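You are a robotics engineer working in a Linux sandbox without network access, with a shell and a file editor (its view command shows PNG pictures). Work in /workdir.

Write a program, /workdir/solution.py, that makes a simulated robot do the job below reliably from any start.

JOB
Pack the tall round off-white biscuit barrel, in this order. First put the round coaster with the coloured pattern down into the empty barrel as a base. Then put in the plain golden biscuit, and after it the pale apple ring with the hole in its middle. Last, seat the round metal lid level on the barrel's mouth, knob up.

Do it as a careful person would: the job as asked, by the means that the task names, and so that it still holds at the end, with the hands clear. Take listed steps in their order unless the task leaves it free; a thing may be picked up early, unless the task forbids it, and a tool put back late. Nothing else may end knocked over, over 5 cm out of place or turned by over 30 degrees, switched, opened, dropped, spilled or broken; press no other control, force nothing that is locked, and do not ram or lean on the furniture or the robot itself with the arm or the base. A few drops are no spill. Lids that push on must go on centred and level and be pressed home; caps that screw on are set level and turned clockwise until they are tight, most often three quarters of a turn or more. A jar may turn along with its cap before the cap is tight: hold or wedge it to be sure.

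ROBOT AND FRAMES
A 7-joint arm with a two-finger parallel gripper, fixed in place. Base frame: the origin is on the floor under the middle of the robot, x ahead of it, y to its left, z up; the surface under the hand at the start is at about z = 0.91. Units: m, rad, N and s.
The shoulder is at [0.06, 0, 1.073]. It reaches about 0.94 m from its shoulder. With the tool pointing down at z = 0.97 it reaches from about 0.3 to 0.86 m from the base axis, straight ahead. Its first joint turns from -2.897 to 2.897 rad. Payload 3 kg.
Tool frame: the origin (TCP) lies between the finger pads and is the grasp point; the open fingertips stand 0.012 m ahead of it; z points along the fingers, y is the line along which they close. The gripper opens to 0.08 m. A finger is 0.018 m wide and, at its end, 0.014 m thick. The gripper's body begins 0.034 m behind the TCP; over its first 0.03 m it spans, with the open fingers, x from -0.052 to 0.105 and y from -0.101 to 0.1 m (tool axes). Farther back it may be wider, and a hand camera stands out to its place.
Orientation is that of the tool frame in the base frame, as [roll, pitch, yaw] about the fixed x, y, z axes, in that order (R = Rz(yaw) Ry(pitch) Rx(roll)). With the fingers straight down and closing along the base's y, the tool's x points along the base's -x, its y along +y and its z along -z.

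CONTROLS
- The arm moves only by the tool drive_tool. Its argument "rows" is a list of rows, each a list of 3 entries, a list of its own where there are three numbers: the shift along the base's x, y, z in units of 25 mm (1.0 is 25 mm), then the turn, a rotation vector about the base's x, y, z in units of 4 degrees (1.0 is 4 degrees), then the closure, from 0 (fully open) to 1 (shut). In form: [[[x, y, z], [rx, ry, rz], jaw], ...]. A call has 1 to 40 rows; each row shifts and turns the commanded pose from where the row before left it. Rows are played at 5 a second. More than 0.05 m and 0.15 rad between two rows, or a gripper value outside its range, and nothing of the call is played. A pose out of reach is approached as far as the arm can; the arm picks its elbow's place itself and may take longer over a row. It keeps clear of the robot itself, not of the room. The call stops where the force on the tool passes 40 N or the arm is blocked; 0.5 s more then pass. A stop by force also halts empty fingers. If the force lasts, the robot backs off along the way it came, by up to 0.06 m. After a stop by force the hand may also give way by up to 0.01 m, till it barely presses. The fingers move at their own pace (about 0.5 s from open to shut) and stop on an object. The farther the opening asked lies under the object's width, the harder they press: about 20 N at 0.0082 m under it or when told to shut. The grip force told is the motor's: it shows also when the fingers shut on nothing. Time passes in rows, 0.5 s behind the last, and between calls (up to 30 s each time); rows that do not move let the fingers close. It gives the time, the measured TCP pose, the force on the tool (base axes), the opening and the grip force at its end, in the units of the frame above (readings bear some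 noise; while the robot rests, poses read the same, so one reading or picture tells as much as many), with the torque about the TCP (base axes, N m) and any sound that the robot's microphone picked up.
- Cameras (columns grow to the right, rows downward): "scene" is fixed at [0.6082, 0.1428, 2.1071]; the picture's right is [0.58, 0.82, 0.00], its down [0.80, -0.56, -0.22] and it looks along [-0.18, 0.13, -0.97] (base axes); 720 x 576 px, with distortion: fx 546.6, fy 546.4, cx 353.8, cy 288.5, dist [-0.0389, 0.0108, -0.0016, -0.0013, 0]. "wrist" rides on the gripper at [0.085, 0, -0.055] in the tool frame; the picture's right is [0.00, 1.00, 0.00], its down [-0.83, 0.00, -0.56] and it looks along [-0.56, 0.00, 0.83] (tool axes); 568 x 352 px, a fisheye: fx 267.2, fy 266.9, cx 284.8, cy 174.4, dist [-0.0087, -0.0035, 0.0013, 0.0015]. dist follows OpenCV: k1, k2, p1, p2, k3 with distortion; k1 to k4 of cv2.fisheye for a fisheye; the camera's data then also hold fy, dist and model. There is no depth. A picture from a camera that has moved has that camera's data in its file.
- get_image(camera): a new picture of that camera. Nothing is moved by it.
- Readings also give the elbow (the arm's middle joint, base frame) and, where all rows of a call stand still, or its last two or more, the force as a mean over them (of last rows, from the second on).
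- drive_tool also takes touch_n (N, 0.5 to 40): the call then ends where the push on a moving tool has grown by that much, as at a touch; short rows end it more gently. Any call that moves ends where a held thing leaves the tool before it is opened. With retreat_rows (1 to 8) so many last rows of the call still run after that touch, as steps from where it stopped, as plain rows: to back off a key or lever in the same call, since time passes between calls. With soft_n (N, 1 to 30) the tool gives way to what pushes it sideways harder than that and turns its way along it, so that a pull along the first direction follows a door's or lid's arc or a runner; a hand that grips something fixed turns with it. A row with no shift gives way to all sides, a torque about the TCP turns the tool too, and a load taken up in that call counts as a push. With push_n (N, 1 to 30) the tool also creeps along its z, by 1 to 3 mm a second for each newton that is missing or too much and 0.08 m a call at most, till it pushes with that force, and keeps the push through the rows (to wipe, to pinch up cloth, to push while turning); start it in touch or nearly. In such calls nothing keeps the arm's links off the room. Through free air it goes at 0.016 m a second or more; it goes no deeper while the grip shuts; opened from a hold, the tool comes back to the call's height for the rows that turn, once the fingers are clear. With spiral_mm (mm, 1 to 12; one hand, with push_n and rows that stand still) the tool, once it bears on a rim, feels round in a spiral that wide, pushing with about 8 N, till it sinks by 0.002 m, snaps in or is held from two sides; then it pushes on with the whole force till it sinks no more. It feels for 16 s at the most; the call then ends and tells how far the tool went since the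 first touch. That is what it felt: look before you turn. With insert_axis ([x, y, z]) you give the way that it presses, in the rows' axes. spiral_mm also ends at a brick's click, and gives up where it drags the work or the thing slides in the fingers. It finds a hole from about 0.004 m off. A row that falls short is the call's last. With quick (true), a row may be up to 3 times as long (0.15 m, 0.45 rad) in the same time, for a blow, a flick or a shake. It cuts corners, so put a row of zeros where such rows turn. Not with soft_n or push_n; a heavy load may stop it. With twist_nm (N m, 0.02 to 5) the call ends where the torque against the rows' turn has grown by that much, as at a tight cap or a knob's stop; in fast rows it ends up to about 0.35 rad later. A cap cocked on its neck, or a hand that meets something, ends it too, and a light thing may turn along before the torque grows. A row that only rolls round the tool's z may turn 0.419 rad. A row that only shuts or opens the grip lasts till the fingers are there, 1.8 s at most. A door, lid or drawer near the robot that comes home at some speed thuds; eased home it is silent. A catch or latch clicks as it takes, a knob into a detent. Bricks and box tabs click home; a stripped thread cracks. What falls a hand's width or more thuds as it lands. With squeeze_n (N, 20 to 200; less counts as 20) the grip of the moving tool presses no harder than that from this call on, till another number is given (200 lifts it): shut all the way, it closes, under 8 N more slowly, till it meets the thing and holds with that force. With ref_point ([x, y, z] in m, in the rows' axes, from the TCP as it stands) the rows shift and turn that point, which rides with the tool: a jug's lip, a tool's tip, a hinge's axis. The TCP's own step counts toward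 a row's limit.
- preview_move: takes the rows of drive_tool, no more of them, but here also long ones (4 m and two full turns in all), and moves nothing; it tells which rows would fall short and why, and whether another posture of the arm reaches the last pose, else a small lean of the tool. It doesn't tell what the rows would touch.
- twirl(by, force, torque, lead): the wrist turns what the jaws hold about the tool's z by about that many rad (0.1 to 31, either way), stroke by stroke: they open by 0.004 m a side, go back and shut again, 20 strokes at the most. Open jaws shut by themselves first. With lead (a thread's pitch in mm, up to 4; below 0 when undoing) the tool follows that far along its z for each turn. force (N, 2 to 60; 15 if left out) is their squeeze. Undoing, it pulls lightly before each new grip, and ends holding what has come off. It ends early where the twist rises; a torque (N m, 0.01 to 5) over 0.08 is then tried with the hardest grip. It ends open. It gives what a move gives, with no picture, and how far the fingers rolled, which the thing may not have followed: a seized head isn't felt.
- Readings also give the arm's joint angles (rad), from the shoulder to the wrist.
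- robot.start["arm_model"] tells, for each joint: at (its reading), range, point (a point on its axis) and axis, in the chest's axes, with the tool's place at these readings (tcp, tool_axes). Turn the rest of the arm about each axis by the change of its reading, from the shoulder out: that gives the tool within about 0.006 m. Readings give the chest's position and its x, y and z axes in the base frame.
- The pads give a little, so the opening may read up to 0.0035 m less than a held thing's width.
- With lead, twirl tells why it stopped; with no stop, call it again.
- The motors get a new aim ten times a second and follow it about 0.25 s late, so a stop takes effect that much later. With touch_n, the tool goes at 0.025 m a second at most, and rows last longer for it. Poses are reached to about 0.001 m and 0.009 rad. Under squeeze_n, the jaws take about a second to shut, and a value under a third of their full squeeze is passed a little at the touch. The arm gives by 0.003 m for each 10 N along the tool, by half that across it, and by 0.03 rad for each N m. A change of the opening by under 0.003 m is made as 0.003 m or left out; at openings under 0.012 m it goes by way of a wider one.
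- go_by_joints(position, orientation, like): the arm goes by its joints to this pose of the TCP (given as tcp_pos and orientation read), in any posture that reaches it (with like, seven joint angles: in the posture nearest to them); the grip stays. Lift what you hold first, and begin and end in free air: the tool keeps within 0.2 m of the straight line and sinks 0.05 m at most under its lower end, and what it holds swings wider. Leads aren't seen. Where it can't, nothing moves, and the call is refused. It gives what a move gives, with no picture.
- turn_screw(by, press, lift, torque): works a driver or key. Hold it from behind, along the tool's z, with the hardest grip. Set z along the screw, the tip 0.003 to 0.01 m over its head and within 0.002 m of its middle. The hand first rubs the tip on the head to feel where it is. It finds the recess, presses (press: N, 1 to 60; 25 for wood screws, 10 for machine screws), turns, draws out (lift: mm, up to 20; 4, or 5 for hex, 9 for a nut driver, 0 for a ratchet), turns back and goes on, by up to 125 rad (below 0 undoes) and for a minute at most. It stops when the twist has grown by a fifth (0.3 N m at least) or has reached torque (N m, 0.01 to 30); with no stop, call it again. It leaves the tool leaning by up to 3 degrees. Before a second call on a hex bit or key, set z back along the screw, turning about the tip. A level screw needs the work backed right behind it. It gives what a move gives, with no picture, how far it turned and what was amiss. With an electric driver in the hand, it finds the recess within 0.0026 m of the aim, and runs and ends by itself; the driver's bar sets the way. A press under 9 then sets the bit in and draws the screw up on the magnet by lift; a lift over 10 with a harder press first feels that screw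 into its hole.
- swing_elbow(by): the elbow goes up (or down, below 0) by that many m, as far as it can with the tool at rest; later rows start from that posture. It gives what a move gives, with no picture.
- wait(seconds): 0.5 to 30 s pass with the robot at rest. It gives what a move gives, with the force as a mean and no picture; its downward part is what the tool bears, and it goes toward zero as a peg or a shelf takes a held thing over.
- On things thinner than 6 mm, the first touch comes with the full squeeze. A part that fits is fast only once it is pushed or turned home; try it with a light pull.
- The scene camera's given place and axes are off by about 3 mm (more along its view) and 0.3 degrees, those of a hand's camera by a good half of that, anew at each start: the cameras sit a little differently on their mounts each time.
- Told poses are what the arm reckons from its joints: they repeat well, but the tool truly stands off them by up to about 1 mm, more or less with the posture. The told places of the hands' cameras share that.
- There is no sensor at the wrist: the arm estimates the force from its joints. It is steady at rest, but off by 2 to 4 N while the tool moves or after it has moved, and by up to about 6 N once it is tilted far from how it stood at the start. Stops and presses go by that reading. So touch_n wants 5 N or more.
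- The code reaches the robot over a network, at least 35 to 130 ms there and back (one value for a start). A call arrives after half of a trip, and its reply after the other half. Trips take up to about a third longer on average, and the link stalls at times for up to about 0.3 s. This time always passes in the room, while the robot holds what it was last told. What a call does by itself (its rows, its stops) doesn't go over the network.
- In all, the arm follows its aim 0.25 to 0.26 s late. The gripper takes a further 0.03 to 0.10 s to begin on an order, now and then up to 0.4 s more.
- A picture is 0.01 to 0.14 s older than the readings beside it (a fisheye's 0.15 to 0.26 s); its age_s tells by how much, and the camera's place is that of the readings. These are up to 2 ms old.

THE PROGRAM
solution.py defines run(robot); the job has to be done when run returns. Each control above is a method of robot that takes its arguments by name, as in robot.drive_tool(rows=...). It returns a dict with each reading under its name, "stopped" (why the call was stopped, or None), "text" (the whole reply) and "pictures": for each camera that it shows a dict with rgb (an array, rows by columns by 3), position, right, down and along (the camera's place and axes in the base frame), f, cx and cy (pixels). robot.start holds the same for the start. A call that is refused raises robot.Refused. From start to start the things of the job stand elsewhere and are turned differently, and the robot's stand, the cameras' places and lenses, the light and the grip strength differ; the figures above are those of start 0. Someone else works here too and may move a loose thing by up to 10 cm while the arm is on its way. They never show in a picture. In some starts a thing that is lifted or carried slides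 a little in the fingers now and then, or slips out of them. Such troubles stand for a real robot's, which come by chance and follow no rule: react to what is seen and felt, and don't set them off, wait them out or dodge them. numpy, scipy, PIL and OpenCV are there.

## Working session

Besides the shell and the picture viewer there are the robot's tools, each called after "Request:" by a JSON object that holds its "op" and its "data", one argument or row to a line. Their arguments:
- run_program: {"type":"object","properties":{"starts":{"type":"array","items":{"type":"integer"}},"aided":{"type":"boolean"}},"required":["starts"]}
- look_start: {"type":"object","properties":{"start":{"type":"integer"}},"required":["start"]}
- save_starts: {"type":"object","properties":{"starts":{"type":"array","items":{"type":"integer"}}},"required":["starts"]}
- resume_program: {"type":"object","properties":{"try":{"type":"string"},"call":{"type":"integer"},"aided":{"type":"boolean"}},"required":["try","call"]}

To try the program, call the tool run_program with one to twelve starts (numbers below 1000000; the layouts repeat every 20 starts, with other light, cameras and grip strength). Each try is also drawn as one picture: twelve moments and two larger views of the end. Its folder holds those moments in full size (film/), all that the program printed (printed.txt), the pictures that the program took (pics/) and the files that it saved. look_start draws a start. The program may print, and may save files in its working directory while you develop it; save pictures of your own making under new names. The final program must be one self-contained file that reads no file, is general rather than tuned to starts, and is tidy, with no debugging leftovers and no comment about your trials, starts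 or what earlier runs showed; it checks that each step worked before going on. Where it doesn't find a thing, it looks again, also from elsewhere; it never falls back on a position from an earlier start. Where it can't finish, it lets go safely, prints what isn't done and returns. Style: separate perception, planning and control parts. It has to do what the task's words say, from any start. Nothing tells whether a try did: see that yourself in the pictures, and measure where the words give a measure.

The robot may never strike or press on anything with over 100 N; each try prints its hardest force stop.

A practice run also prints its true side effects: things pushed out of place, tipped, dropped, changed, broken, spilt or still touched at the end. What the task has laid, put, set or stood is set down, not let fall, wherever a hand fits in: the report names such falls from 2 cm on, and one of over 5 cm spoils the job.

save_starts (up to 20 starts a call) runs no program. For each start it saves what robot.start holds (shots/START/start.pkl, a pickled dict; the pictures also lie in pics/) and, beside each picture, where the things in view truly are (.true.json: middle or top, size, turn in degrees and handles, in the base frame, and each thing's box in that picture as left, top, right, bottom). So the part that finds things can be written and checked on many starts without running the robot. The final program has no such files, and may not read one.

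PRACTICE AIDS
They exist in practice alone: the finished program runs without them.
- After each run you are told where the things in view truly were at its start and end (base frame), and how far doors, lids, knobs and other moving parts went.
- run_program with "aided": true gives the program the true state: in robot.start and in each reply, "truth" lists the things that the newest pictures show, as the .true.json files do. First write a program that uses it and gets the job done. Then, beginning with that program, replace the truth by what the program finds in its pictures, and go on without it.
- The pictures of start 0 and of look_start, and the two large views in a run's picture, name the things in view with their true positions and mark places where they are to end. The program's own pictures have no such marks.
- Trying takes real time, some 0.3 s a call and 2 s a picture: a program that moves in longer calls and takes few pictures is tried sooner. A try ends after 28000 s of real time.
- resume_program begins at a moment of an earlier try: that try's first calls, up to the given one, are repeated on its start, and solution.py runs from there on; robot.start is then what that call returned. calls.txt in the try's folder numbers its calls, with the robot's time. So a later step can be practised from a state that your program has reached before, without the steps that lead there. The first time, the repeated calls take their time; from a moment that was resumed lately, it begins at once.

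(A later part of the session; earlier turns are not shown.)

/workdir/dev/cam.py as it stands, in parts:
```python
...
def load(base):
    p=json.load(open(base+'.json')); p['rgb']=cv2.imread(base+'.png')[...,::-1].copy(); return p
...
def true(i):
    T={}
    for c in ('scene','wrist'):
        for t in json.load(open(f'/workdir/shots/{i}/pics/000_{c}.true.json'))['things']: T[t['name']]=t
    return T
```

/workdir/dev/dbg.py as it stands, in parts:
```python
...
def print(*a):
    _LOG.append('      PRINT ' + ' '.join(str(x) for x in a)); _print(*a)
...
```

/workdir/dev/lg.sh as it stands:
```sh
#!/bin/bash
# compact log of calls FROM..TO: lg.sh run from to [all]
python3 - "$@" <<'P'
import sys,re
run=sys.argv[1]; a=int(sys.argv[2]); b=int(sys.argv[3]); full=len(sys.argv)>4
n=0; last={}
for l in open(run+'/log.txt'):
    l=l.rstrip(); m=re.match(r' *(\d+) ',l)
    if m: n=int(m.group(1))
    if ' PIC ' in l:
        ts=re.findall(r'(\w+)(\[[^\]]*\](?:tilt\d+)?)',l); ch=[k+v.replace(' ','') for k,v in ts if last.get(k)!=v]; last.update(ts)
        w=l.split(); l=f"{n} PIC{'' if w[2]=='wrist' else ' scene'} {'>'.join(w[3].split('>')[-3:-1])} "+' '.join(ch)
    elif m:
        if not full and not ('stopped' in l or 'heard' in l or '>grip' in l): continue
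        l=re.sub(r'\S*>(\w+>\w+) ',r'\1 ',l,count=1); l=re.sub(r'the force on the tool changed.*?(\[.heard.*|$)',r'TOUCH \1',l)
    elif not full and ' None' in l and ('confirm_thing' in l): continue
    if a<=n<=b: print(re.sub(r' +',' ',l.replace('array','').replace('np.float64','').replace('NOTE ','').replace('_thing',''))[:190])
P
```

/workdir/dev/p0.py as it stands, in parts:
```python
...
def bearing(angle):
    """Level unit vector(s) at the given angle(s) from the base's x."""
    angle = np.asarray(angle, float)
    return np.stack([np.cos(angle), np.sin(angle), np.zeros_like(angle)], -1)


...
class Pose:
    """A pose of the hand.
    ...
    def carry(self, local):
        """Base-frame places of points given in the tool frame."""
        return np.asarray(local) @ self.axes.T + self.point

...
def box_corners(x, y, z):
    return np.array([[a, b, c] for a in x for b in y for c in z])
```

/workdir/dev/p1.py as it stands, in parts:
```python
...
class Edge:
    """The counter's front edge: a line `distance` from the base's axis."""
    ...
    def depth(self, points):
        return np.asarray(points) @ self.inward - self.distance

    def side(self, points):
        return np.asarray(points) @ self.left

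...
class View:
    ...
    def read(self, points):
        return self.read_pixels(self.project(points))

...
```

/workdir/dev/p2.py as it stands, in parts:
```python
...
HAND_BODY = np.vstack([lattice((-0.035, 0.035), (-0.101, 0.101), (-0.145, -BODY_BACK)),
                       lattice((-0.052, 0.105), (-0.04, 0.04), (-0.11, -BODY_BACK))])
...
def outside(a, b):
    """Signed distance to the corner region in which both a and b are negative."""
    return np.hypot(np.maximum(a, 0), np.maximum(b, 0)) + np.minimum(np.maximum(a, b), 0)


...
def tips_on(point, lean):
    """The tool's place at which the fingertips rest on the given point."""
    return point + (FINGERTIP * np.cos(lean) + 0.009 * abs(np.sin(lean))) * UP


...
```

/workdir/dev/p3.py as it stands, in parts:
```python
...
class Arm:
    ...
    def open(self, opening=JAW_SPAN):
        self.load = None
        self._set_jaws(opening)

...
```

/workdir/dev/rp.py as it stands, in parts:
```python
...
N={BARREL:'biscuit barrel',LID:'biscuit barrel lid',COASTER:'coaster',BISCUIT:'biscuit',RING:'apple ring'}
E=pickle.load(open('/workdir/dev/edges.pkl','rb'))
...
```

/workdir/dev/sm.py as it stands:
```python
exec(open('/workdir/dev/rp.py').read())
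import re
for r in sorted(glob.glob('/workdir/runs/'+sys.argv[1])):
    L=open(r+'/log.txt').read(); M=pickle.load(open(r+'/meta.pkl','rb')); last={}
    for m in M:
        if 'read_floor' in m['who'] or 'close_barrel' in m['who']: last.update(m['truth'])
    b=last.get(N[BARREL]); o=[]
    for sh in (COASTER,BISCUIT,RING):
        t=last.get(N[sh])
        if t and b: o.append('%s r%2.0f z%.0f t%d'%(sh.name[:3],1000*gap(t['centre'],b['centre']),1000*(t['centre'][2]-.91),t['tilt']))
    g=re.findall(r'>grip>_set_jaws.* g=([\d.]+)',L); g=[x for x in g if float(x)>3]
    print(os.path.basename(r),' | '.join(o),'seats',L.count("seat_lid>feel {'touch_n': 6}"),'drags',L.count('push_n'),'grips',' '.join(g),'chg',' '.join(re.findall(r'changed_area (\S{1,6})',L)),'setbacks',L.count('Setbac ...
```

Request:
{"op": "run_program", "data": {
  "starts": [0,1,2,3,5,6,11,12,16,19],
  "aided": true
}}

```text
start 0: the program ran to its end; ended at 219 s after 133 calls; force stops 0; side effects: none; picture: runs/020_start0/film.png
truly, at the start (base frame, m): coaster middle [0.263, 0.52, 0.913], turned 60.0 degrees; biscuit barrel middle [0.468, 0.468, 1.0], turned 36.0 degrees; biscuit middle [0.236, 0.652, 0.914], turned -120.0 degrees; apple ring middle [0.556, 0.173, 0.914], turned 19.0 degrees; biscuit barrel lid middle [0.728, 0.1, 0.934], turned 45.0 degrees
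truly, at the end (base frame, m): biscuit barrel middle [0.448, 0.514, 1.0], turned 36.0 degrees; biscuit barrel lid middle [0.448, 0.515, 1.106], turned 86.0 degrees
truly, parts that move: kettle lid turns from 0 (shut) to 82 (open) degrees: -0 at the start, -0 to -0 on the way, -0 at the end; kettle switch turns from 0 (shut) to 14 (open) degrees: 0 at the start, 0 to 0 on the way, 0 at the end; corner cupboard door turns from 0 (shut) to 82 (open) degrees: 0 at the start, 0 to 0 on the way, 0 at the end; toaster lever slides from 0 (shut) to 70 (open) mm: -0 at the start, -0 to -0 on the way, -0 at the end; top alcove drawer slides from 0 (shut) to 400 (open) mm: 0 at the start, 0 to 0 on the way, 0 at the end; middle alcove drawer slides from 0 (shut) to 400 (open) mm: 0 at the start, 0 to 0 on the way, 0 at the end
The barrel is packed and closed.

start 1: the program ran to its end; ended at 232 s after 138 calls; force stops 0; side effects: none; picture: runs/020_start1/film.png
truly, at the start (base frame, m): coaster middle [0.601, 0.208, 0.913], turned 140.0 degrees; biscuit barrel middle [0.686, 0.016, 1.0], turned 7.0 degrees; biscuit middle [0.519, 0.358, 0.914], turned 14.0 degrees; apple ring middle [0.526, -0.29, 0.914], turned -136.0 degrees; biscuit barrel lid middle [0.618, -0.466, 0.934], turned -41.0 degrees
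truly, at the end (base frame, m): biscuit barrel middle [0.771, 0.021, 1.0], turned 8.0 degrees; biscuit barrel lid middle [0.771, 0.021, 1.106], turned 15.0 degrees
truly, parts that move: kettle lid turns from 0 (shut) to 82 (open) degrees: -0 at the start, -0 to -0 on the way, -0 at the end; kettle switch turns from 0 (shut) to 14 (open) degrees: 0 at the start, 0 to 0 on the way, 0 at the end; corner cupboard door turns from 0 (shut) to 82 (open) degrees: 0 at the start, 0 to 0 on the way, 0 at the end; kettle base socket switch turns from 0 (shut) to 50 (open) degrees: 50 at the start, 50 to 50 on the way, 50 at the end; top alcove drawer slides from 0 (shut) to 400 (open) mm: 0 at the start, 0 to 0 on the way, 0 at the end; toaster lever slides from 0 (shut) to 70 (open) mm: -0 at the start, -0 to -0 on the way, -0 at the end; middle alcove drawer slides from 0 (shut) to 400 (open) mm: 0 at the start, 0 to 0 on the way, 0 at the end
The barrel is packed and closed.

start 2: the program ran to its end; ended at 228 s after 152 calls; force stops 0; side effects: none; picture: runs/020_start2/film.png
truly, at the start (base frame, m): coaster middle [0.267, 0.5, 0.913], turned 137.0 degrees; biscuit barrel middle [0.455, 0.37, 1.0], turned -48.0 degrees; biscuit middle [0.199, 0.59, 0.914], turned -45.0 degrees; apple ring middle [0.515, 0.218, 0.914], turned 45.0 degrees; biscuit barrel lid middle [0.71, 0.129, 0.934], turned -46.0 degrees
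truly, at the end (base frame, m): biscuit barrel middle [0.454, 0.369, 1.0], turned -49.0 degrees; biscuit barrel lid middle [0.454, 0.369, 1.106], turned -87.0 degrees
truly, parts that move: kettle lid turns from 0 (shut) to 82 (open) degrees: -0 at the start, -0 to -0 on the way, -0 at the end; corner cupboard door turns from 0 (shut) to 82 (open) degrees: 0 at the start, 0 to 0 on the way, 0 at the end; top alcove drawer slides from 0 (shut) to 400 (open) mm: 0 at the start, 0 to 0 on the way, 0 at the end; toaster lever slides from 0 (shut) to 70 (open) mm: -0 at the start, -0 to -0 on the way, -0 at the end
The barrel is packed and closed.

start 3: the program ran to its end; ended at 221 s after 138 calls; force stops 0; side effects: none; picture: runs/020_start3/film.png
truly, at the start (base frame, m): coaster middle [0.303, 0.54, 0.913], turned -138.0 degrees; biscuit barrel middle [0.468, 0.482, 1.0], turned -21.0 degrees; biscuit middle [0.198, 0.653, 0.914], turned 26.0 degrees; apple ring middle [0.643, 0.342, 0.914], turned 163.0 degrees; biscuit barrel lid middle [0.702, 0.158, 0.934], turned -108.0 degrees
truly, at the end (base frame, m): biscuit barrel middle [0.467, 0.482, 1.0], turned -21.0 degrees; biscuit barrel lid middle [0.467, 0.482, 1.106], turned -75.0 degrees
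truly, parts that move: kettle lid turns from 0 (shut) to 82 (open) degrees: -0 at the start, -0 to -0 on the way, -0 at the end; corner cupboard door turns from 0 (shut) to 82 (open) degrees: 0 at the start, 0 to 0 on the way, 0 at the end; kettle switch turns from 0 (shut) to 14 (open) degrees: 0 at the start, 0 to 0 on the way, 0 at the end; top alcove drawer slides from 0 (shut) to 400 (open) mm: 0 at the start, 0 to 0 on the way, 0 at the end; toaster lever slides from 0 (shut) to 70 (open) mm: -0 at the start, -0 to -0 on the way, -0 at the end; middle alcove drawer slides from 0 (shut) to 400 (open) mm: 0 at the start, 0 to 0 on the way, 0 at the end
The barrel is packed and closed.

start 5: the program ran to its end; ended at 237 s after 153 calls; force stops 0; side effects: none; picture: runs/020_start5/film.png
truly, at the start (base frame, m): coaster middle [0.301, 0.557, 0.913], turned 148.0 degrees; biscuit barrel middle [0.501, 0.49, 1.0], turned -84.0 degrees; biscuit middle [0.238, 0.65, 0.914], turned -46.0 degrees; apple ring middle [0.528, 0.283, 0.914], turned -90.0 degrees; biscuit barrel lid middle [0.772, 0.154, 0.934], turned -155.0 degrees
truly, at the end (base frame, m): biscuit barrel middle [0.501, 0.49, 1.0], turned -84.0 degrees; biscuit barrel lid middle [0.502, 0.491, 1.106], turned -123.0 degrees
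truly, parts that move: kettle lid turns from 0 (shut) to 82 (open) degrees: -0 at the start, -0 to -0 on the way, -0 at the end; corner cupboard door turns from 0 (shut) to 82 (open) degrees: 0 at the start, 0 to 0 on the way, 0 at the end; kettle switch turns from 0 (shut) to 14 (open) degrees: 0 at the start, 0 to 0 on the way, 0 at the end; top alcove drawer slides from 0 (shut) to 400 (open) mm: 0 at the start, 0 to 0 on the way, 0 at the end; toaster lever slides from 0 (shut) to 70 (open) mm: -0 at the start, -0 to -0 on the way, -0 at the end; middle alcove drawer slides from 0 (shut) to 400 (open) mm: 0 at the start, 0 to 0 on the way, 0 at the end
Setback: the apple ring slipped out of the fingers.
The barrel is packed and closed.

start 6: the program ran to its end; ended at 232 s after 149 calls; force stops 0; side effects: none; picture: runs/020_start6/film.png
truly, at the start (base frame, m): coaster middle [0.34, 0.537, 0.913], turned 45.0 degrees; biscuit barrel middle [0.544, 0.446, 1.0], turned 9.0 degrees; biscuit middle [0.282, 0.638, 0.914], turned 101.0 degrees; apple ring middle [0.617, 0.274, 0.914], turned 66.0 degrees; biscuit barrel lid middle [0.821, 0.114, 0.934], turned 173.0 degrees
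truly, at the end (base frame, m): biscuit barrel middle [0.545, 0.447, 1.0], turned 9.0 degrees; biscuit barrel lid middle [0.544, 0.447, 1.106], turned -166.0 degrees
truly, parts that move: kettle lid turns from 0 (shut) to 82 (open) degrees: -0 at the start, -0 to -0 on the way, -0 at the end; kettle switch turns from 0 (shut) to 14 (open) degrees: 0 at the start, 0 to 0 on the way, 0 at the end; corner cupboard door turns from 0 (shut) to 82 (open) degrees: 0 at the start, 0 to 0 on the way, 0 at the end; top alcove drawer slides from 0 (shut) to 400 (open) mm: 0 at the start, 0 to 0 on the way, 0 at the end; toaster lever slides from 0 (shut) to 70 (open) mm: -0 at the start, -0 to -0 on the way, -0 at the end; middle alcove drawer slides from 0 (shut) to 400 (open) mm: 0 at the start, 0 to 0 on the way, 0 at the end
The barrel is packed and closed.

start 11: the program ran to its end; ended at 244 s after 151 calls; force stops 0; side effects: none; picture: runs/020_start11/film.png
truly, at the start (base frame, m): coaster middle [0.34, 0.537, 0.913], turned 45.0 degrees; biscuit barrel middle [0.48, 0.431, 1.0], turned -159.0 degrees; biscuit middle [0.229, 0.602, 0.914], turned -71.0 degrees; apple ring middle [0.72, 0.318, 0.914], turned 58.0 degrees; biscuit barrel lid middle [0.835, 0.102, 0.934], turned -32.0 degrees
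truly, at the end (base frame, m): biscuit barrel middle [0.48, 0.431, 1.0], turned -159.0 degrees; biscuit barrel lid middle [0.481, 0.431, 1.106], turned 3.0 degrees
truly, parts that move: kettle lid turns from 0 (shut) to 82 (open) degrees: -0 at the start, -0 to -0 on the way, -0 at the end; corner cupboard door turns from 0 (shut) to 82 (open) degrees: 0 at the start, 0 to 0 on the way, 0 at the end; top alcove drawer slides from 0 (shut) to 400 (open) mm: 0 at the start, 0 to 0 on the way, 0 at the end; kettle switch turns from 0 (shut) to 14 (open) degrees: 0 at the start, 0 to 0 on the way, 0 at the end; toaster lever slides from 0 (shut) to 70 (open) mm: -0 at the start, -0 to -0 on the way, -0 at the end; middle alcove drawer slides from 0 (shut) to 400 (open) mm: 0 at the start, 0 to 0 on the way, 0 at the end
Setback: the coaster is no longer where it was.
The barrel is packed and closed.

start 12: the program ran to its end; ended at 224 s after 145 calls; force stops 0; side effects: none; picture: runs/020_start12/film.png
truly, at the start (base frame, m): coaster middle [0.247, 0.596, 0.913], turned 61.0 degrees; biscuit barrel middle [0.41, 0.485, 1.0], turned -121.0 degrees; biscuit middle [0.169, 0.684, 0.914], turned 24.0 degrees; apple ring middle [0.622, 0.43, 0.914], turned -115.0 degrees; biscuit barrel lid middle [0.667, 0.242, 0.934], turned 6.0 degrees
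truly, at the end (base frame, m): biscuit barrel middle [0.469, 0.472, 1.0], turned -120.0 degrees; biscuit barrel lid middle [0.47, 0.471, 1.106], turned -38.0 degrees
truly, parts that move: kettle lid turns from 0 (shut) to 82 (open) degrees: -0 at the start, -0 to -0 on the way, -0 at the end; corner cupboard door turns from 0 (shut) to 82 (open) degrees: 0 at the start, 0 to 0 on the way, 0 at the end; kettle switch turns from 0 (shut) to 14 (open) degrees: 0 at the start, 0 to 0 on the way, 0 at the end; top alcove drawer slides from 0 (shut) to 400 (open) mm: 0 at the start, 0 to 0 on the way, 0 at the end; toaster lever slides from 0 (shut) to 70 (open) mm: -0 at the start, -0 to -0 on the way, -0 at the end
Setback: the coaster met something at the barrel's mouth.
The barrel is packed and closed.

start 16: the program ran to its end; ended at 288 s after 179 calls; force stops 0; side effects: none; picture: runs/020_start16/film.png
truly, at the start (base frame, m): coaster middle [0.262, 0.54, 0.913], turned -131.0 degrees; biscuit barrel middle [0.476, 0.452, 1.0], turned 73.0 degrees; biscuit middle [0.247, 0.698, 0.914], turned -159.0 degrees; apple ring middle [0.528, 0.274, 0.914], turned -3.0 degrees; biscuit barrel lid middle [0.735, 0.198, 0.934], turned 106.0 degrees
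truly, at the end (base frame, m): biscuit barrel middle [0.477, 0.452, 1.0], turned 74.0 degrees; biscuit barrel lid middle [0.477, 0.452, 1.106], turned 135.0 degrees
truly, parts that move: kettle lid turns from 0 (shut) to 82 (open) degrees: -0 at the start, -0 to -0 on the way, -0 at the end; corner cupboard door turns from 0 (shut) to 82 (open) degrees: 0 at the start, 0 to 0 on the way, 0 at the end; top alcove drawer slides from 0 (shut) to 400 (open) mm: 0 at the start, 0 to 0 on the way, 0 at the end; kettle switch turns from 0 (shut) to 14 (open) degrees: 0 at the start, 0 to 0 on the way, 0 at the end; toaster lever slides from 0 (shut) to 70 (open) mm: -0 at the start, -0 to -0 on the way, -0 at the end; middle alcove drawer slides from 0 (shut) to 400 (open) mm: 0 at the start, 0 to 0 on the way, 0 at the end
Setback: the arm was stopped on its way.
Setback: the arm was stopped on its way.
Setback: the arm was stopped on its way.
Setback: the arm was stopped on its way.
Setback: the arm was stopped on its way.
The barrel is packed and closed.

start 19: the program ran to its end; ended at 217 s after 144 calls; force stops 0; side effects: none; picture: runs/020_start19/film.png
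truly, at the start (base frame, m): coaster middle [0.321, 0.532, 0.913], turned -134.0 degrees; biscuit barrel middle [0.447, 0.402, 1.0], turned -23.0 degrees; biscuit middle [0.287, 0.653, 0.914], turned 133.0 degrees; apple ring middle [0.577, 0.23, 0.914], turned -125.0 degrees; biscuit barrel lid middle [0.744, 0.136, 0.934], turned 156.0 degrees
truly, at the end (base frame, m): biscuit barrel middle [0.447, 0.402, 1.0], turned -23.0 degrees; biscuit barrel lid middle [0.447, 0.402, 1.106], turned -163.0 degrees
truly, parts that move: corner cupboard door turns from 0 (shut) to 82 (open) degrees: 0 at the start, 0 to 0 on the way, 0 at the end; kettle lid turns from 0 (shut) to 82 (open) degrees: -0 at the start, -0 to -0 on the way, -0 at the end; top alcove drawer slides from 0 (shut) to 400 (open) mm: 0 at the start, 0 to 0 on the way, 0 at the end; toaster lever slides from 0 (shut) to 70 (open) mm: -0 at the start, -0 to -0 on the way, -0 at the end; middle alcove drawer slides from 0 (shut) to 400 (open) mm: 0 at the start, 0 to 0 on the way, 0 at the end
The barrel is packed and closed.
```

```bash
cd /workdir/dev; python3 sm.py '020*'; cd ..; bash dev/lg.sh runs/020_start16 40 150
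```

```text
020_start0 coa r18 z7 t0 | bis r 2 z14 t0 | app r 2 z22 t0 seats 1 drags 1 grips 20.2 6.4 14.8 19.6 chg 0.0053 0.0039 0.0043 setbacks 0
020_start1 coa r22 z7 t0 | bis r 1 z14 t0 | app r 5 z22 t0 seats 1 drags 1 grips 33.0 11.1 6.8 33.1 chg 0.0048 0.0039 0.0045 setbacks 0
020_start11 coa r21 z7 t0 | bis r 2 z14 t0 | app r 2 z22 t0 seats 1 drags 1 grips 31.7 13.3 4.0 8.9 31.6 chg 0.0050 0.0037 0.0041 setbacks 1
020_start12 coa r23 z7 t0 | bis r 2 z14 t0 | app r 5 z22 t0 seats 1 drags 1 grips 33.0 12.3 5.4 33.4 chg 0.0046 0.0038 0.0044 setbacks 1
020_start16 coa r23 z7 t0 | bis r 0 z14 t0 | app r 1 z22 t0 seats 1 drags 1 grips 37.8 11.5 5.5 37.4 chg 0.0049 0.0038 0.0043 setbacks 5
020_start19 coa r23 z7 t0 | bis r 2 z14 t0 | app r 1 z22 t0 seats 1 drags 1 grips 36.8 11.2 6.8 36.4 chg 0.0048 0.0039 0.0044 setbacks 0
020_start2 coa r23 z7 t0 | bis r 2 z14 t0 | app r 3 z22 t0 seats 4 drags 1 grips 34.0 8.3 3.1 9.1 34.0 chg 0.0048 0.0040 0.0043 setbacks 0
020_start3 coa r21 z7 t0 | bis r 1 z14 t0 | app r 2 z22 t0 seats 2 drags 1 grips 40.6 3.2 10.5 3.9 11.8 40.9 chg 0.0052 0.0037 0.0039 setbacks 0
020_start5 coa r22 z7 t0 | bis r 2 z14 t0 | app r 1 z22 t0 seats 1 drags 1 grips 40.8 16.7 27.7 7.0 41.2 chg 0.0047 0.0039 0.0043 setbacks 1
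020_start6 coa r21 z7 t0 | bis r 1 z14 t0 | app r 0 z22 t0 seats 3 drags 1 grips 31.8 11.4 5.9 32.3 chg 0.0051 0.0036 0.0042 setbacks 0
42 PIC read_floor>centre_over_barrel coaster[0.459,0.437,0.917]
 confirm barrel [0.4741 0.454 0.91 ]
 changed_area 0.004944
45 PIC locate>overlook 
 find lid None
 confirm apple ring [0.5349 0.2735 0.91 ]
 confirm barrel [0.4795 0.4544 0.91 ]
 find biscuit [0.2473 0.6992 0.91 ]
 plan_grip Pose(point=([0.2473, 0.6992, 0.922 ]), heading=(1.4053872548832345), lean=([0., 0., 0.]))
 50 [89] descend>move {'touch_n': 8} p=[0.2472, 0.6995, 0.9719] F=[0.8, -1.7, 2.0] w=0.0796 g=0.1 stopped in row 19: TOUCH 
 PRINT Setback: the arm was stopped on its way.
54 PIC locate>overlook 
 find lid None
 confirm apple ring [0.5366 0.2709 0.91 ]
 confirm barrel [0.4803 0.4534 0.91 ]
 find biscuit [0.2488 0.6986 0.91 ]
 plan_grip Pose(point=([0.2488, 0.6986, 0.922 ]), heading=(1.5777258570337374), lean=([-0., 0., 0.]))
 58 [104] descend>move {'touch_n': 8} p=[0.2489, 0.6989, 0.9713] F=[-0.1, -2.3, 0.4] w=0.0796 g=0.1 stopped in row 19: TOUCH 
 PRINT Setback: the arm was stopped on its way.
62 PIC locate>overlook 
 find lid None
 confirm apple ring [0.5364 0.2697 0.91 ]
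 confirm barrel [0.4801 0.4525 0.91 ]
 find biscuit [0.2493 0.699 0.91 ]
 plan_grip Pose(point=([0.2493, 0.699 , 0.922 ]), heading=(1.5772397250856696), lean=([-0., 0., 0.]))
 66 [120] descend>move {'touch_n': 8} p=[0.2486, 0.6997, 0.9712] F=[-0.5, -1.5, 2.8] w=0.0796 g=0.0 stopped in row 19: TOUCH 
 PRINT Setback: the arm was stopped on its way.
70 PIC locate>overlook 
 find lid None
 confirm apple ring [0.5373 0.2704 0.91 ]
 confirm barrel [0.4804 0.4528 0.91 ]
 find biscuit [0.249 0.6982 0.91 ]
 plan_grip Pose(point=([0.249 , 0.6982, 0.922 ]), heading=(1.5772758758103866), lean=([-0., 0., 0.]))
 74 [136] descend>move {'touch_n': 8} p=[0.2488, 0.6989, 0.9704] F=[-0.5, -1.8, 0.0] w=0.0796 g=0.0 stopped in row 19: TOUCH 
 PRINT Setback: the arm was stopped on its way.
78 PIC locate>overlook 
 find lid None
 confirm apple ring [0.5371 0.2716 0.91 ]
 confirm barrel [0.4803 0.4538 0.91 ]
 find biscuit [0.2488 0.6987 0.91 ]
 plan_grip Pose(point=([0.2488, 0.6987, 0.922 ]), heading=(1.5778061022290761), lean=([-0., 0., 0.]))
 82 [151] descend>move {'touch_n': 8} p=[0.2493, 0.6992, 0.9708] F=[1.2, -0.5, -1.7] w=0.0796 g=0.0 stopped in row 19: TOUCH 
 PRINT Setback: the arm was stopped on its way.
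86 PIC locate>overlook 
 find lid None
 find apple ring [0.528 0.279 0.91 ]
 confirm barrel [0.4798 0.4532 0.91 ]
 find biscuit [0.2483 0.6982 0.91 ]
 plan_grip Pose(point=([0.2483, 0.6982, 0.922 ]), heading=(1.578125903677186), lean=([-0., 0., 0.]))
91 PIC touch_down>recheck 
 confirm biscuit [0.2476 0.701 0.91 ]
 93 [171] touch_down>feel {'touch_n': 5} p=[0.2482, 0.701, 0.9233] F=[0.5, -1.1, -1.3] w=0.0796 g=0.0 stopped in row 10: TOUCH 
94 PIC touch_down>recheck 
 confirm biscuit [0.2476 0.7012 0.91 ]
 96 [173] grip>_set_jaws {'squeeze_n': 20} p=[0.2483, 0.7009, 0.9242] F=[0.7, -1.3, -1.6] w=0.0677 g=0.0
 97 [174] grip>_set_jaws {'squeeze_n': 20} p=[0.2483, 0.7009, 0.9242] F=[0.7, -1.4, -1.5] w=0.0648 g=0.1
 98 [176] grip>_set_jaws {'squeeze_n': 20} p=[0.2483, 0.7009, 0.9242] F=[0.8, -1.3, -1.6] w=0.0619 g=0.0
 99 [177] grip>_set_jaws {'squeeze_n': 20} p=[0.2483, 0.7009, 0.9242] F=[0.8, -1.4, -1.6] w=0.0608 g=11.5
103 PIC drop_in>centre_over_barrel biscuit[0.473,0.452,1.122]
 confirm barrel [0.4789 0.4544 0.91 ]
105 PIC drop_in>centre_over_barrel biscuit[0.478,0.452,1.122]
 confirm barrel [0.4779 0.4547 0.91 ]
108 PIC drop_in>recheck biscuit[0.477,0.452,1.05]
 confirm barrel [0.478 0.4541 0.91 ]
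109 [190] open>_set_jaws p=[0.4782, 0.4546, 1.06] F=[0.0, -1.0, 0.3] w=0.0688 g=0.1 ['heard: thud']
113 PIC read_floor>centre_over_barrel biscuit[0.476,0.452,0.924]
 confirm barrel [0.4744 0.4538 0.91 ]
 changed_area 0.0038199999999999996
116 PIC locate>overlook 
 confirm lid [0.7414 0.1997 0.91 ]
 confirm barrel [0.4779 0.4534 0.91 ]
 find apple ring [0.5315 0.2738 0.91 ]
 plan_grip Pose(point=([0.5315, 0.2738, 0.922 ]), heading=(1.1738062217147078), lean=([0., 0., 0.]))
122 PIC touch_down>recheck 
 confirm apple ring [0.5308 0.2763 0.91 ]
124 [216] touch_down>feel {'touch_n': 5} p=[0.5313, 0.2763, 0.9233] F=[-0.5, -1.0, 1.0] w=0.0799 g=0.1 stopped in row 10: TOUCH 
125 PIC touch_down>recheck 
 confirm apple ring [0.5306 0.2762 0.91 ]
127 [218] grip>_set_jaws {'squeeze_n': 20} p=[0.5312, 0.2762, 0.9246] F=[-0.2, -0.4, 0.3] w=0.0749 g=0.1
128 [219] grip>_set_jaws {'squeeze_n': 20} p=[0.5312, 0.2762, 0.9246] F=[-0.2, -0.4, 0.3] w=0.072 g=0.0
129 [220] grip>_set_jaws {'squeeze_n': 20} p=[0.5312, 0.2762, 0.9246] F=[-0.2, -0.4, 0.4] w=0.0688 g=0.1
130 [222] grip>_set_jaws {'squeeze_n': 20} p=[0.5312, 0.2762, 0.9246] F=[-0.2, -0.5, 0.3] w=0.0648 g=5.5
134 PIC drop_in>centre_over_barrel ring[0.472,0.452,1.121]tilt1
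 confirm barrel [0.4787 0.454 0.91 ]
136 PIC drop_in>centre_over_barrel ring[0.478,0.451,1.122]
 confirm barrel [0.4788 0.454 0.91 ]
139 PIC drop_in>recheck ring[0.477,0.451,1.048]
 confirm barrel [0.4782 0.4541 0.91 ]
140 [233] open>_set_jaws p=[0.4794, 0.4537, 1.0591] F=[0.2, -1.3, -0.5] w=0.0731 g=0.0 ['heard: thud']
144 PIC read_floor>centre_over_barrel ring[0.477,0.451,0.932]
 confirm barrel [0.4744 0.4542 0.91 ]
 changed_area 0.004376
 plan_lid [Pose(point=([0.7397, 0.1884, 0.948 ]), heading=(0.773010850748028), lean=([0., 0., 0.])), Pose(point=([0.4744, 0.4542, 1.154 ]), heading=(0.7637364420659187), lean=([0., 0., 0.]))
147 PIC close_barrel>centre_over_barrel 
 confirm barrel [0.4784 0.4545 0.91 ]
149 PIC close_barrel>centre_over_barrel 
 confirm barrel [0.4795 0.454 0.91 ]
```

View /workdir/runs/020_start16/film.png

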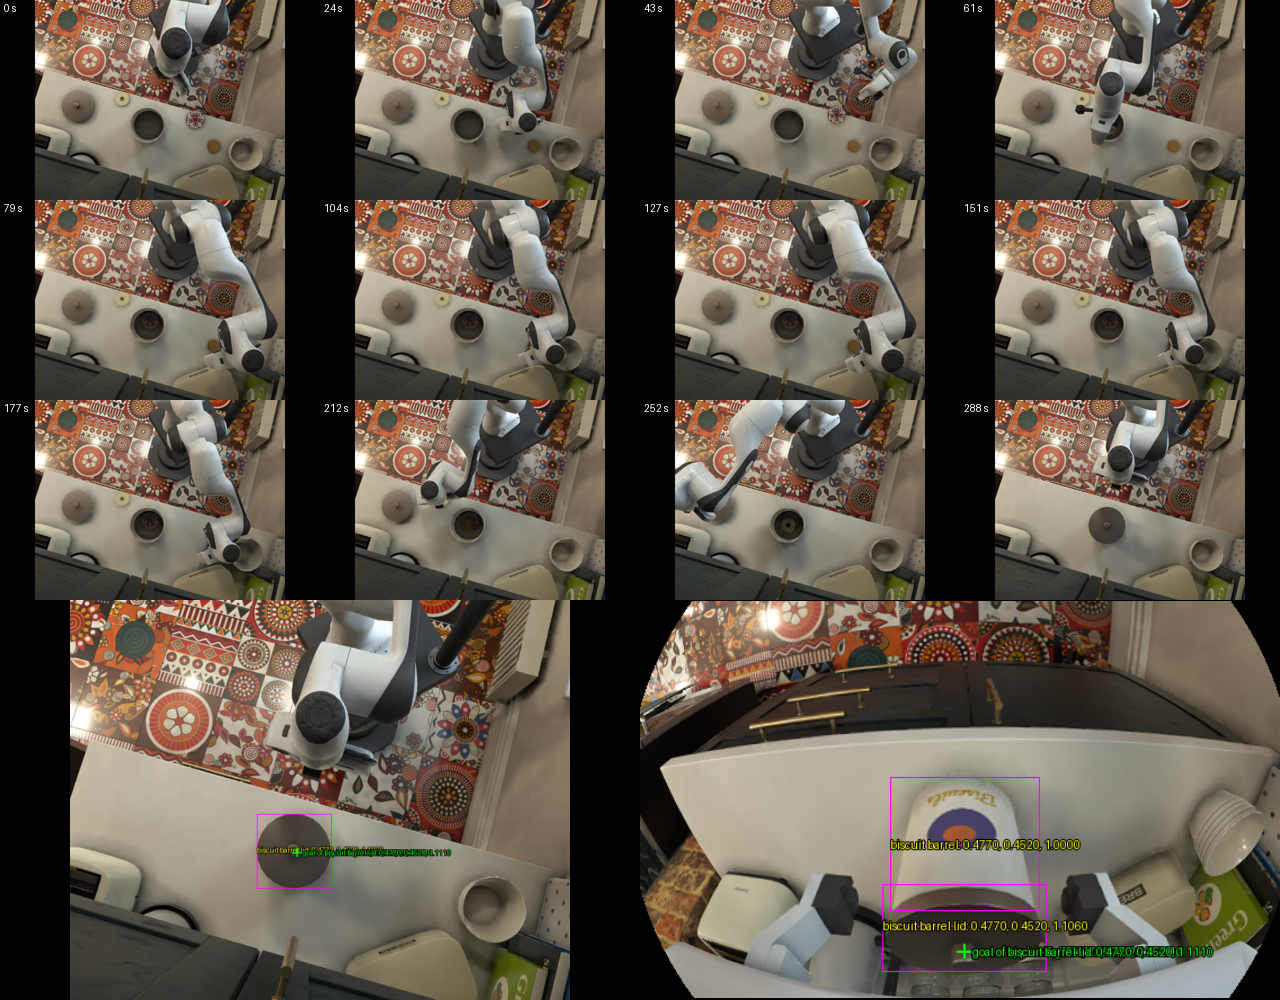

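```bash
cd /workdir/dev; cat t5.py; cat rp.py; python3 t5.py '020_start16:45,54'; ls ../runs/020_start16 | head; python3 - <<'E'
import pickle
M=pickle.load(open('/workdir/runs/020_start16/meta.pkl','rb'))
for m in M:
    if m['n']==45:
        for k,t in m['truth'].items(): print(k,t)
E
```

```text
exec(open('rp.py').read())
ims=[]
for spec in sys.argv[1:]:
  pat,_,w=spec.partition(':')
  for s in shots(pat,'overlook'):
    if w and str(s.n) not in w.split(','): continue
    v=s.view(); im=s.rgb.copy(); P=s.places()
    sh=min(P,key=lambda k:gap(P[k],s.pose.point))
    c=find_clutter(v,s.edge,P[sh],P)
    dots(im,v,np.c_[c,np.full(len(c),COUNTER_Z+0.03)],(255,0,0))
    ims.append(label(im,s.tag))
sheet(ims[:9],3)
import sys,time,pickle,glob,os
exec(''.join(open(f'/workdir/dev/p{k}.py').read() for k in range(5)))
from cam import load
np.set_printoptions(precision=3,suppress=True,linewidth=200)
N={BARREL:'biscuit barrel',LID:'biscuit barrel lid',COASTER:'coaster',BISCUIT:'biscuit',RING:'apple ring'}
E=pickle.load(open('/workdir/dev/edges.pkl','rb'))
class Shot:
    def __init__(s,run,m):
        s.run=run; s.m=m; s.who=m['who']; s.n=m['n']; s.truth=m['truth']; s.tag='%s#%d'%(os.path.basename(run),s.n)
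        s.edge=Edge(*E[int(run.split('start')[1].split('_')[0])%20])
        s.pose=Pose.from_axes(m['pos'],Rotation.from_euler('xyz',m['ori']).as_matrix())
    def view(s):
        p=load(s.m['file']); s.rgb=p['rgb']; v=View(p)
        if s.m['cam']=='wrist': v.hide_hand(s.pose,s.m['width'])
        return v
    def foot(s,sh):
        t=s.truth.get(N[sh])
        return None if t is None else at_height(t['centre'],t['foot_top_z'][0])
    def places(s):
        return {sh:s.foot(sh) for sh in THINGS if s.foot(sh) is not None and s.foot(sh)[2]<0.912}
def shots(pat,who=''):
    for r in sorted(glob.glob('/workdir/runs/'+pat)):
        if os.path.exists(r+'/meta.pkl'):
            fs=sorted((f[:-4] for f in glob.glob(r+'/pics/*.png') if '/000_' not in f),key=lambda f:int(os.path.basename(f).split('_')[0]))
            for m,f in zip(pickle.load(open(r+'/meta.pkl','rb')),fs):
                m['file']=f
                if who in m['who']: yield Shot(r,m)
def dots(im,v,P,col):
    for u in np.round(v.project(P)).astype(int).reshape(-1,2):
        if 0<=u[0]<im.shape[1] and 0<=u[1]<im.shape[0]: im[u[1],u[0]]=col
def sheet(ims,cols,sc=1.0,out='/tmp/m.png'):
    h=max(i.shape[0] for i in ims); w=max(i.shape[1] for i in ims)
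    S=np.zeros((h*((len(ims)+cols-1)//cols),w*cols,3),np.uint8)
    for k,i in enumerate(ims): S[k//cols*h:k//cols*h+i.shape[0],k%cols*w:k%cols*w+i.shape[1]]=i
    cv2.imwrite(out,cv2.resize(S,None,fx=sc,fy=sc,interpolation=cv2.INTER_AREA if sc<1 else cv2.INTER_LINEAR)[...,::-1])
def label(im,t): cv2.putText(im,t,(3,12),0,0.45,(0,255,255),1); return im
calls.txt
film
film.png
log.txt
meta.pkl
pics
printed.txt
solution.py
coaster {'name': 'coaster', 'centre': [0.459, 0.437, 0.917], 'size': [0.092, 0.092, 0.006], 'yaw': -96.0, 'tilt': 0, 'foot_top_z': [0.914, 0.92]}
biscuit barrel {'name': 'biscuit barrel', 'centre': [0.476, 0.452, 1.0], 'size': [0.148, 0.148, 0.18], 'yaw': 73.0, 'tilt': 0, 'foot_top_z': [0.91, 1.09]}
biscuit {'name': 'biscuit', 'centre': [0.247, 0.698, 0.914], 'size': [0.062, 0.062, 0.008], 'yaw': -159.0, 'tilt': 0, 'foot_top_z': [0.91, 0.918]}
apple ring {'name': 'apple ring', 'centre': [0.528, 0.274, 0.914], 'size': [0.07, 0.067, 0.008], 'yaw': -3.0, 'tilt': 0, 'foot_top_z': [0.91, 0.918]}
biscuit barrel lid {'name': 'biscuit barrel lid', 'centre': [0.735, 0.198, 0.934], 'size': [0.154, 0.154, 0.048], 'yaw': 106.0, 'tilt': 0, 'foot_top_z': [0.91, 0.958], 'handles': [[0.735, 0.198, 0.949]]}
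bowl {'name': 'bowl', 'centre': [0.149, 0.785, 0.958], 'size': [0.15, 0.15, 0.096], 'yaw': 45.0, 'tilt': 0, 'foot_top_z': [0.91, 1.006]}
bread tin lid {'name': 'bread tin lid', 'centre': [0.396, 0.848, 1.007], 'size': [0.271, 0.177, 0.022], 'yaw': -10.0, 'tilt': 0, 'foot_top_z': [0.996, 1.018]}
spotted tray {'name': 'spotted tray', 'centre': [0.067, 0.938, 1.055], 'size': [0.32, 0.03, 0.29], 'yaw': 45.0, 'tilt': 0, 'foot_top_z': [0.91, 1.2]}
cookery book {'name': 'cookery book', 'centre': [0.234, 0.983, 1.02], 'size': [0.22, 0.024, 0.22], 'yaw': 45.0, 'tilt': 0, 'foot_top_z': [0.91, 1.13]}
bread tin {'name': 'bread tin', 'centre': [0.396, 0.848, 0.957], 'size': [0.272, 0.178, 0.094], 'yaw': -10.0, 'tilt': 0, 'foot_top_z': [0.91, 1.004]}
```

View /tmp/m.png

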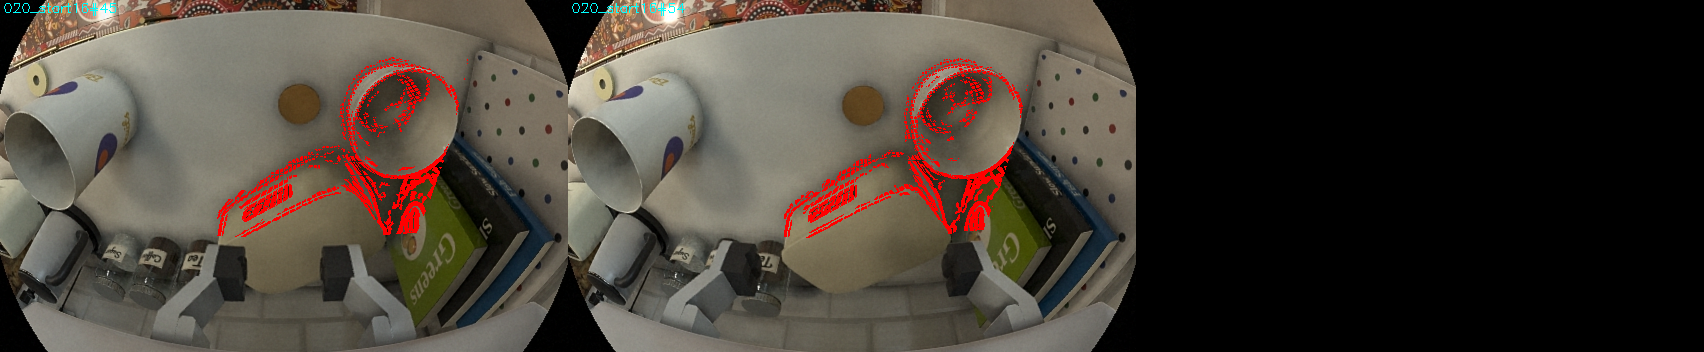

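```bash
cd /workdir/dev; cat > t20.py <<'E'
exec(open('rp.py').read())
import json
for k in range(20):
    T={}
    for f in glob.glob(f'/workdir/shots/{k}/pics/*.true.json'):
        d=json.load(open(f)); d=d if isinstance(d,list) else d.get('things',d)
        for t in d: T[t['name']]=t
    e=Edge(*E[k])
    o=[]
    for n in ('biscuit','apple ring','bowl','bread tin','toaster','kettle'):
        if n in T:
            c=np.array(T[n]['centre']); o.append('%s n%.3f t%.3f%s'%(n[:5],e.depth(c),e.side(c),' y%d'%(T[n]['yaw']-np.degrees(e.angle)) if n in('bread tin','toaster') else ''))
    print(k,' | '.join(o))
print(T.keys())
E
python3 t20.py
```

```text
0 biscu n0.151 t0.294 | apple n0.039 t-0.271
1 biscu n0.037 t0.356 | apple n0.041 t-0.292
2 biscu n0.073 t0.276 | apple n0.034 t-0.210
3 biscu n0.074 t0.324 | apple n0.171 t-0.210
4 biscu n0.132 t0.267 | apple n0.220 t-0.231
5 biscu n0.095 t0.294 | apple n0.043 t-0.171
6 biscu n0.124 t0.252 | apple n0.104 t-0.243
7 biscu n0.042 t0.216 | apple n0.042 t-0.003
8 biscu n0.057 t0.179 | apple n0.103 t-0.118
9 biscu n0.054 t0.373 | apple n0.214 t-0.103
10 biscu n0.035 t0.287 | apple n0.045 t-0.126
11 biscu n0.052 t0.269 | apple n0.203 t-0.278
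12 biscu n0.073 t0.364 | apple n0.213 t-0.136
13 biscu n0.050 t0.374 | apple n0.205 t-0.139
14 biscu n0.057 t0.030 | apple n0.071 t-0.223
15 biscu n0.103 t0.367 | apple n0.132 t-0.162
16 biscu n0.142 t0.319 | apple n0.041 t-0.180
17 biscu n0.109 t0.361 | apple n0.092 t-0.156
18 biscu n0.104 t0.347 | apple n0.216 t-0.088
19 biscu n0.148 t0.262 | apple n0.056 t-0.243
dict_keys(['coaster', 'biscuit barrel', 'biscuit', 'apple ring', 'biscuit barrel lid'])
```

```bash
cd /workdir/dev; cat > t20.py <<'E'
exec(open('rp.py').read())
ALL={}
for r in sorted(glob.glob('/workdir/runs/0*_start*')):
    if not os.path.exists(r+'/meta.pkl'): continue
    k=int(r.split('start')[1].split('_')[0])%20
    for m in pickle.load(open(r+'/meta.pkl','rb')):
        for n,t in m['truth'].items(): ALL.setdefault(k,{}).setdefault(n,t)
pickle.dump(ALL,open('alltruth.pkl','wb'))
for k in sorted(ALL):
    T=ALL[k]; e=Edge(*E[k]); o=[]
    for n,t in T.items():
        c=np.array(t['centre'])
        if n in N.values() or t['foot_top_z'][0]<0.9 or t['foot_top_z'][0]>0.93: continue
        if e.depth(c)-min(t['size'][:2])/2<0.3: o.append('%s n%.2f t%.2f %s y%d'%(n[:7],e.depth(c),e.side(c),'x'.join('%d'%(100*s) for s in t['size']),t['yaw']-np.degrees(e.angle)))
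    print(k,' | '.join(o))
E
python3 t20.py
```

```text
Traceback (most recent call last):
  File "/workdir/dev/t20.py", line 13, in <module>
    if n in N.values() or t['foot_top_z'][0]<0.9 or t['foot_top_z'][0]>0.93: continue
                          ~^^^^^^^^^^^^^^
KeyError: 'foot_top_z'
```

```bash
cd /workdir/dev; sed -i "s/if n in N.values() or t/if n in N.values() or 'foot_top_z' not in t or t/" t20.py; python3 t20.py | cut -c1-260
```

```text
0 bread t n0.35 t0.32 27x17x9 y-55 | bowl n0.13 t0.45 15x15x9 y0 | cookery n0.29 t0.56 22x2x24 y0 | spotted n0.18 t0.62 32x3x28 y0 | toaster n0.34 t-0.47 15x21x17 y0
1 bread t n0.35 t0.37 27x17x9 y-55 | bowl n0.13 t0.50 15x15x9 y0 | cookery n0.28 t0.60 22x2x24 y0 | spotted n0.18 t0.66 32x3x28 y0 | toaster n0.33 t-0.42 15x21x17 y0
2 bread t n0.35 t0.27 27x17x9 y-55 | bowl n0.13 t0.40 15x15x9 y0 | spotted n0.18 t0.57 32x3x28 y0 | toaster n0.34 t-0.52 15x21x17 y0
3 bread t n0.35 t0.32 27x17x9 y-54 | bowl n0.13 t0.45 15x15x9 y0 | cookery n0.29 t0.56 22x2x24 y0 | spotted n0.18 t0.62 32x3x28 y0 | toaster n0.35 t-0.46 15x21x17 y0
4 bread t n0.35 t0.27 27x17x9 y-55 | bowl n0.13 t0.40 15x15x9 y0 | cookery n0.29 t0.51 22x2x24 y0 | spotted n0.18 t0.57 32x3x28 y0 | toaster n0.34 t-0.52 15x21x17 y0
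5 bread t n0.35 t0.32 27x17x9 y-54 | bowl n0.13 t0.45 15x15x9 y0 | cookery n0.28 t0.56 22x2x24 y0 | spotted n0.18 t0.62 32x3x28 y0 | toaster n0.34 t-0.46 15x21x17 y0
6 bread t n0.35 t0.27 27x17x9 y-55 | bowl n0.13 t0.40 15x15x9 y0 | cookery n0.28 t0.53 22x2x27 y0 | spotted n0.18 t0.57 32x3x28 y0 | toaster n0.34 t-0.52 15x21x17 y0
7 toaster n0.34 t-0.52 15x21x17 y0 | bowl n0.13 t0.40 15x15x9 y0 | bread t n0.35 t0.27 27x17x9 y-55 | spotted n0.18 t0.57 32x3x28 y0 | cookery n0.28 t0.53 22x2x27 y0
8 bread t n0.35 t0.37 27x17x9 y-54 | bowl n0.13 t0.50 15x15x9 y0 | toaster n0.34 t-0.41 15x21x17 y0
9 bread t n0.36 t0.37 27x17x9 y-55 | bowl n0.14 t0.50 15x15x9 y0 | cookery n0.29 t0.63 22x2x27 y0 | spotted n0.19 t0.67 32x3x28 y0 | toaster n0.35 t-0.42 15x21x17 y0
10 bread t n0.35 t0.32 27x17x9 y-54 | bowl n0.13 t0.45 15x15x9 y0 | spotted n0.18 t0.62 32x3x28 y0 | cookery n0.28 t0.59 22x2x27 y0 | toaster n0.35 t-0.46 15x21x17 y0
11 bread t n0.34 t0.28 27x17x9 y-54 | bowl n0.12 t0.41 15x15x9 y0 | cookery n0.27 t0.54 22x2x27 y0 | spotted n0.17 t0.57 32x3x28 y0 | toaster n0.34 t-0.51 15x21x17 y0
12 bread t n0.35 t0.37 27x17x9 y-55 | bowl n0.13 t0.50 15x15x9 y0 | cookery n0.28 t0.63 22x2x27 y0 | spotted n0.18 t0.67 32x3x28 y0 | toaster n0.34 t-0.42 15x21x17 y0
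13 bread t n0.35 t0.37 27x17x9 y-55 | bowl n0.13 t0.50 15x15x9 y0 | spotted n0.18 t0.67 32x3x28 y0 | toaster n0.34 t-0.42 15x21x17 y0
14 bread t n0.35 t0.27 27x17x9 y-54 | bowl n0.12 t0.40 15x15x9 y0 | spotted n0.17 t0.57 32x3x28 y0 | toaster n0.34 t-0.51 15x21x17 y0
15 bread t n0.35 t0.37 27x17x9 y-55 | bowl n0.13 t0.50 15x15x9 y0 | cookery n0.28 t0.63 22x2x27 y0 | spotted n0.18 t0.66 32x3x28 y0 | toaster n0.34 t-0.42 15x21x17 y0
16 bread t n0.35 t0.32 27x17x9 y-55 | bowl n0.13 t0.45 15x15x9 y0 | spotted n0.18 t0.62 32x3x28 y0 | toaster n0.34 t-0.47 15x21x17 y0
17 bread t n0.34 t0.37 27x17x9 y-54 | bowl n0.12 t0.50 15x15x9 y0 | spotted n0.16 t0.67 32x3x28 y0
18 bread t n0.35 t0.37 27x17x9 y-55 | bowl n0.13 t0.50 15x15x9 y0 | cookery n0.28 t0.63 22x2x27 y0 | spotted n0.18 t0.67 32x3x28 y0 | toaster n0.34 t-0.42 15x21x17 y0
19 bread t n0.36 t0.27 27x17x9 y-54 | bowl n0.14 t0.40 15x15x9 y0 | cookery n0.30 t0.51 22x2x24 y0 | spotted n0.19 t0.57 32x3x28 y0 | toaster n0.36 t-0.51 15x21x17 y0
```

```bash
cd /workdir/dev; cat > t21.py <<'E'
exec(open('rp.py').read())
# frame: x = depth, y = side relative to the bowl
def sd(P):
    b=outside(np.hypot(P[...,0]-.13,P[...,1])-.075,P[...,2]-.096)
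    a=np.radians(-55); d=P[...,:2]-[.35,-.13]; u=d@[np.cos(a),np.sin(a)]; v=d@[-np.sin(a),np.cos(a)]
    t=outside(outside(abs(u)-.136+.02,abs(v)-.089+.02)-.02,P[...,2]-.108)
    return np.minimum(b,t)
def fingers(w):
    return np.vstack([box_corners((-.009,.009),(s*w/2,s*(w/2+.014)),(-.008,.012)) for s in(-1,1)]+[box_corners((-.011,.011),(s*(w/2+.028),),(-.034,-.024)) for s in (-1,1)])
def clear(pose,w):
    P=pose.carry(np.vstack([HAND_BODY,fingers(w)]))
    if pose.carry(HAND_BODY)[:,2].min()<.005: return -1
    return min(sd(P).min(), sd(P+[0,0,.03]).min())
H=np.radians(np.arange(-180,180,10))
def best(spot,z,w,leans,off=0):
    r=[]
    for h in H:
        for l in leans:
            p=Pose(tips_on(np.r_[spot,z]-off*np.sign(l)*bearing(h),l),h,l*bearing(h)); r.append((clear(p,w),np.degrees(h),l))
    return max(r)
ts=np.arange(-.19,-.04,.02)
for name,z,w,leans,off in (('grip lean<=.4',0,.08,(0,.2,.4),0),('grip w=.07 lean<=.4',0,.07,(0,.2,.4),0),('grip flipped',0,.08,(-.35,-.7),0),('drag low',.008,.002,(.01,.25,.5),.02),('drag flipped',.008,.002,(-.35,-.7),.02)):
    print(name,ts)
    for n in np.arange(.06,.25,.02):
        print(' n%.2f '%n+' '.join('%4d'%(1000*best([n,t],z,w,leans,off)[0]) if sd(np.array([n,t,0]))>.03 else '   .' for t in ts))
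E
python3 t21.py
```

```text
grip lean<=.4 [-0.19 -0.17 -0.15 -0.13 -0.11 -0.09 -0.07 -0.05]
 n0.06   83   64   45   28   11   -5    .    .
 n0.08   76   57   38   20    1    .    .    .
 n0.10   69   50   33   14   -5    .    .    .
 n0.12   58   41   25    8   -9    .    .    .
 n0.14   49   36   16    0  -18    .    .    .
 n0.16   33   21   10   -4  -22    .    .    .
 n0.18   29    9   -5  -17  -28    .    .    .
 n0.20   20    6  -10  -25    .    .    .    .
 n0.22    4   -7    .    .    .    .    .    .
 n0.24  -12    .    .    .    .    .    .    .
grip w=.07 lean<=.4 [-0.19 -0.17 -0.15 -0.13 -0.11 -0.09 -0.07 -0.05]
 n0.06   83   64   45   28   11   -5    .    .
 n0.08   76   57   38   20    1    .    .    .
 n0.10   69   50   33   14   -5    .    .    .
 n0.12   58   41   25    8   -9    .    .    .
 n0.14   49   36   16    0  -18    .    .    .
 n0.16   33   21   10   -4  -22    .    .    .
 n0.18   29    9   -5  -17  -28    .    .    .
 n0.20   20    6  -10  -25    .    .    .    .
 n0.22    4   -7    .    .    .    .    .    .
 n0.24  -12    .    .    .    .    .    .    .
grip flipped [-0.19 -0.17 -0.15 -0.13 -0.11 -0.09 -0.07 -0.05]
 n0.06   70   51   34   19   11    0    .    .
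 n0.08   63   45   27   13    2    .    .    .
 n0.10   60   41   23   12    0    .    .    .
 n0.12   56   37   20   11    0    .    .    .
 n0.14   47   31   17    8   -3    .    .    .
 n0.16   38   22   11    0   -6    .    .    .
 n0.18   23   11    0   -5  -12    .    .    .
 n0.20    6    0   -4  -13    .    .    .    .
 n0.22    0   -6    .    .    .    .    .    .
 n0.24  -11    .    .    .    .    .    .    .
drag low [-0.19 -0.17 -0.15 -0.13 -0.11 -0.09 -0.07 -0.05]
 n0.06  105   86   68   50   33   17    .    .
 n0.08   98   79   61   42   23    .    .    .
 n0.10   87   73   54   36   16    .    .    .
 n0.12   79   60   47   28   12    .    .    .
 n0.14   69   56   36   20    3    .    .    .
 n0.16   53   41   30   16   -3    .    .    .
 n0.18   48   28   14    2  -10    .    .    .
 n0.20   36   25    5  -13    .    .    .    .
 n0.22   26   15    .    .    .    .    .    .
 n0.24   10    .    .    .    .    .    .    .
drag flipped [-0.19 -0.17 -0.15 -0.13 -0.11 -0.09 -0.07 -0.05]
 n0.06   91   73   55   39   26   17    .    .
 n0.08   85   66   49   33   21    .    .    .
 n0.10   81   62   44   28   17    .    .    .
 n0.12   73   59   41   26   14    .    .    .
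 n0.14   65   50   33   22   10    .    .    .
 n0.16   55   43   30   17    7    .    .    .
 n0.18   43   30   16    9    0    .    .    .
 n0.20   27   17    8    0    .    .    .    .
 n0.22   13    8    .    .    .    .    .    .
 n0.24    8    .    .    .    .    .    .    .
```

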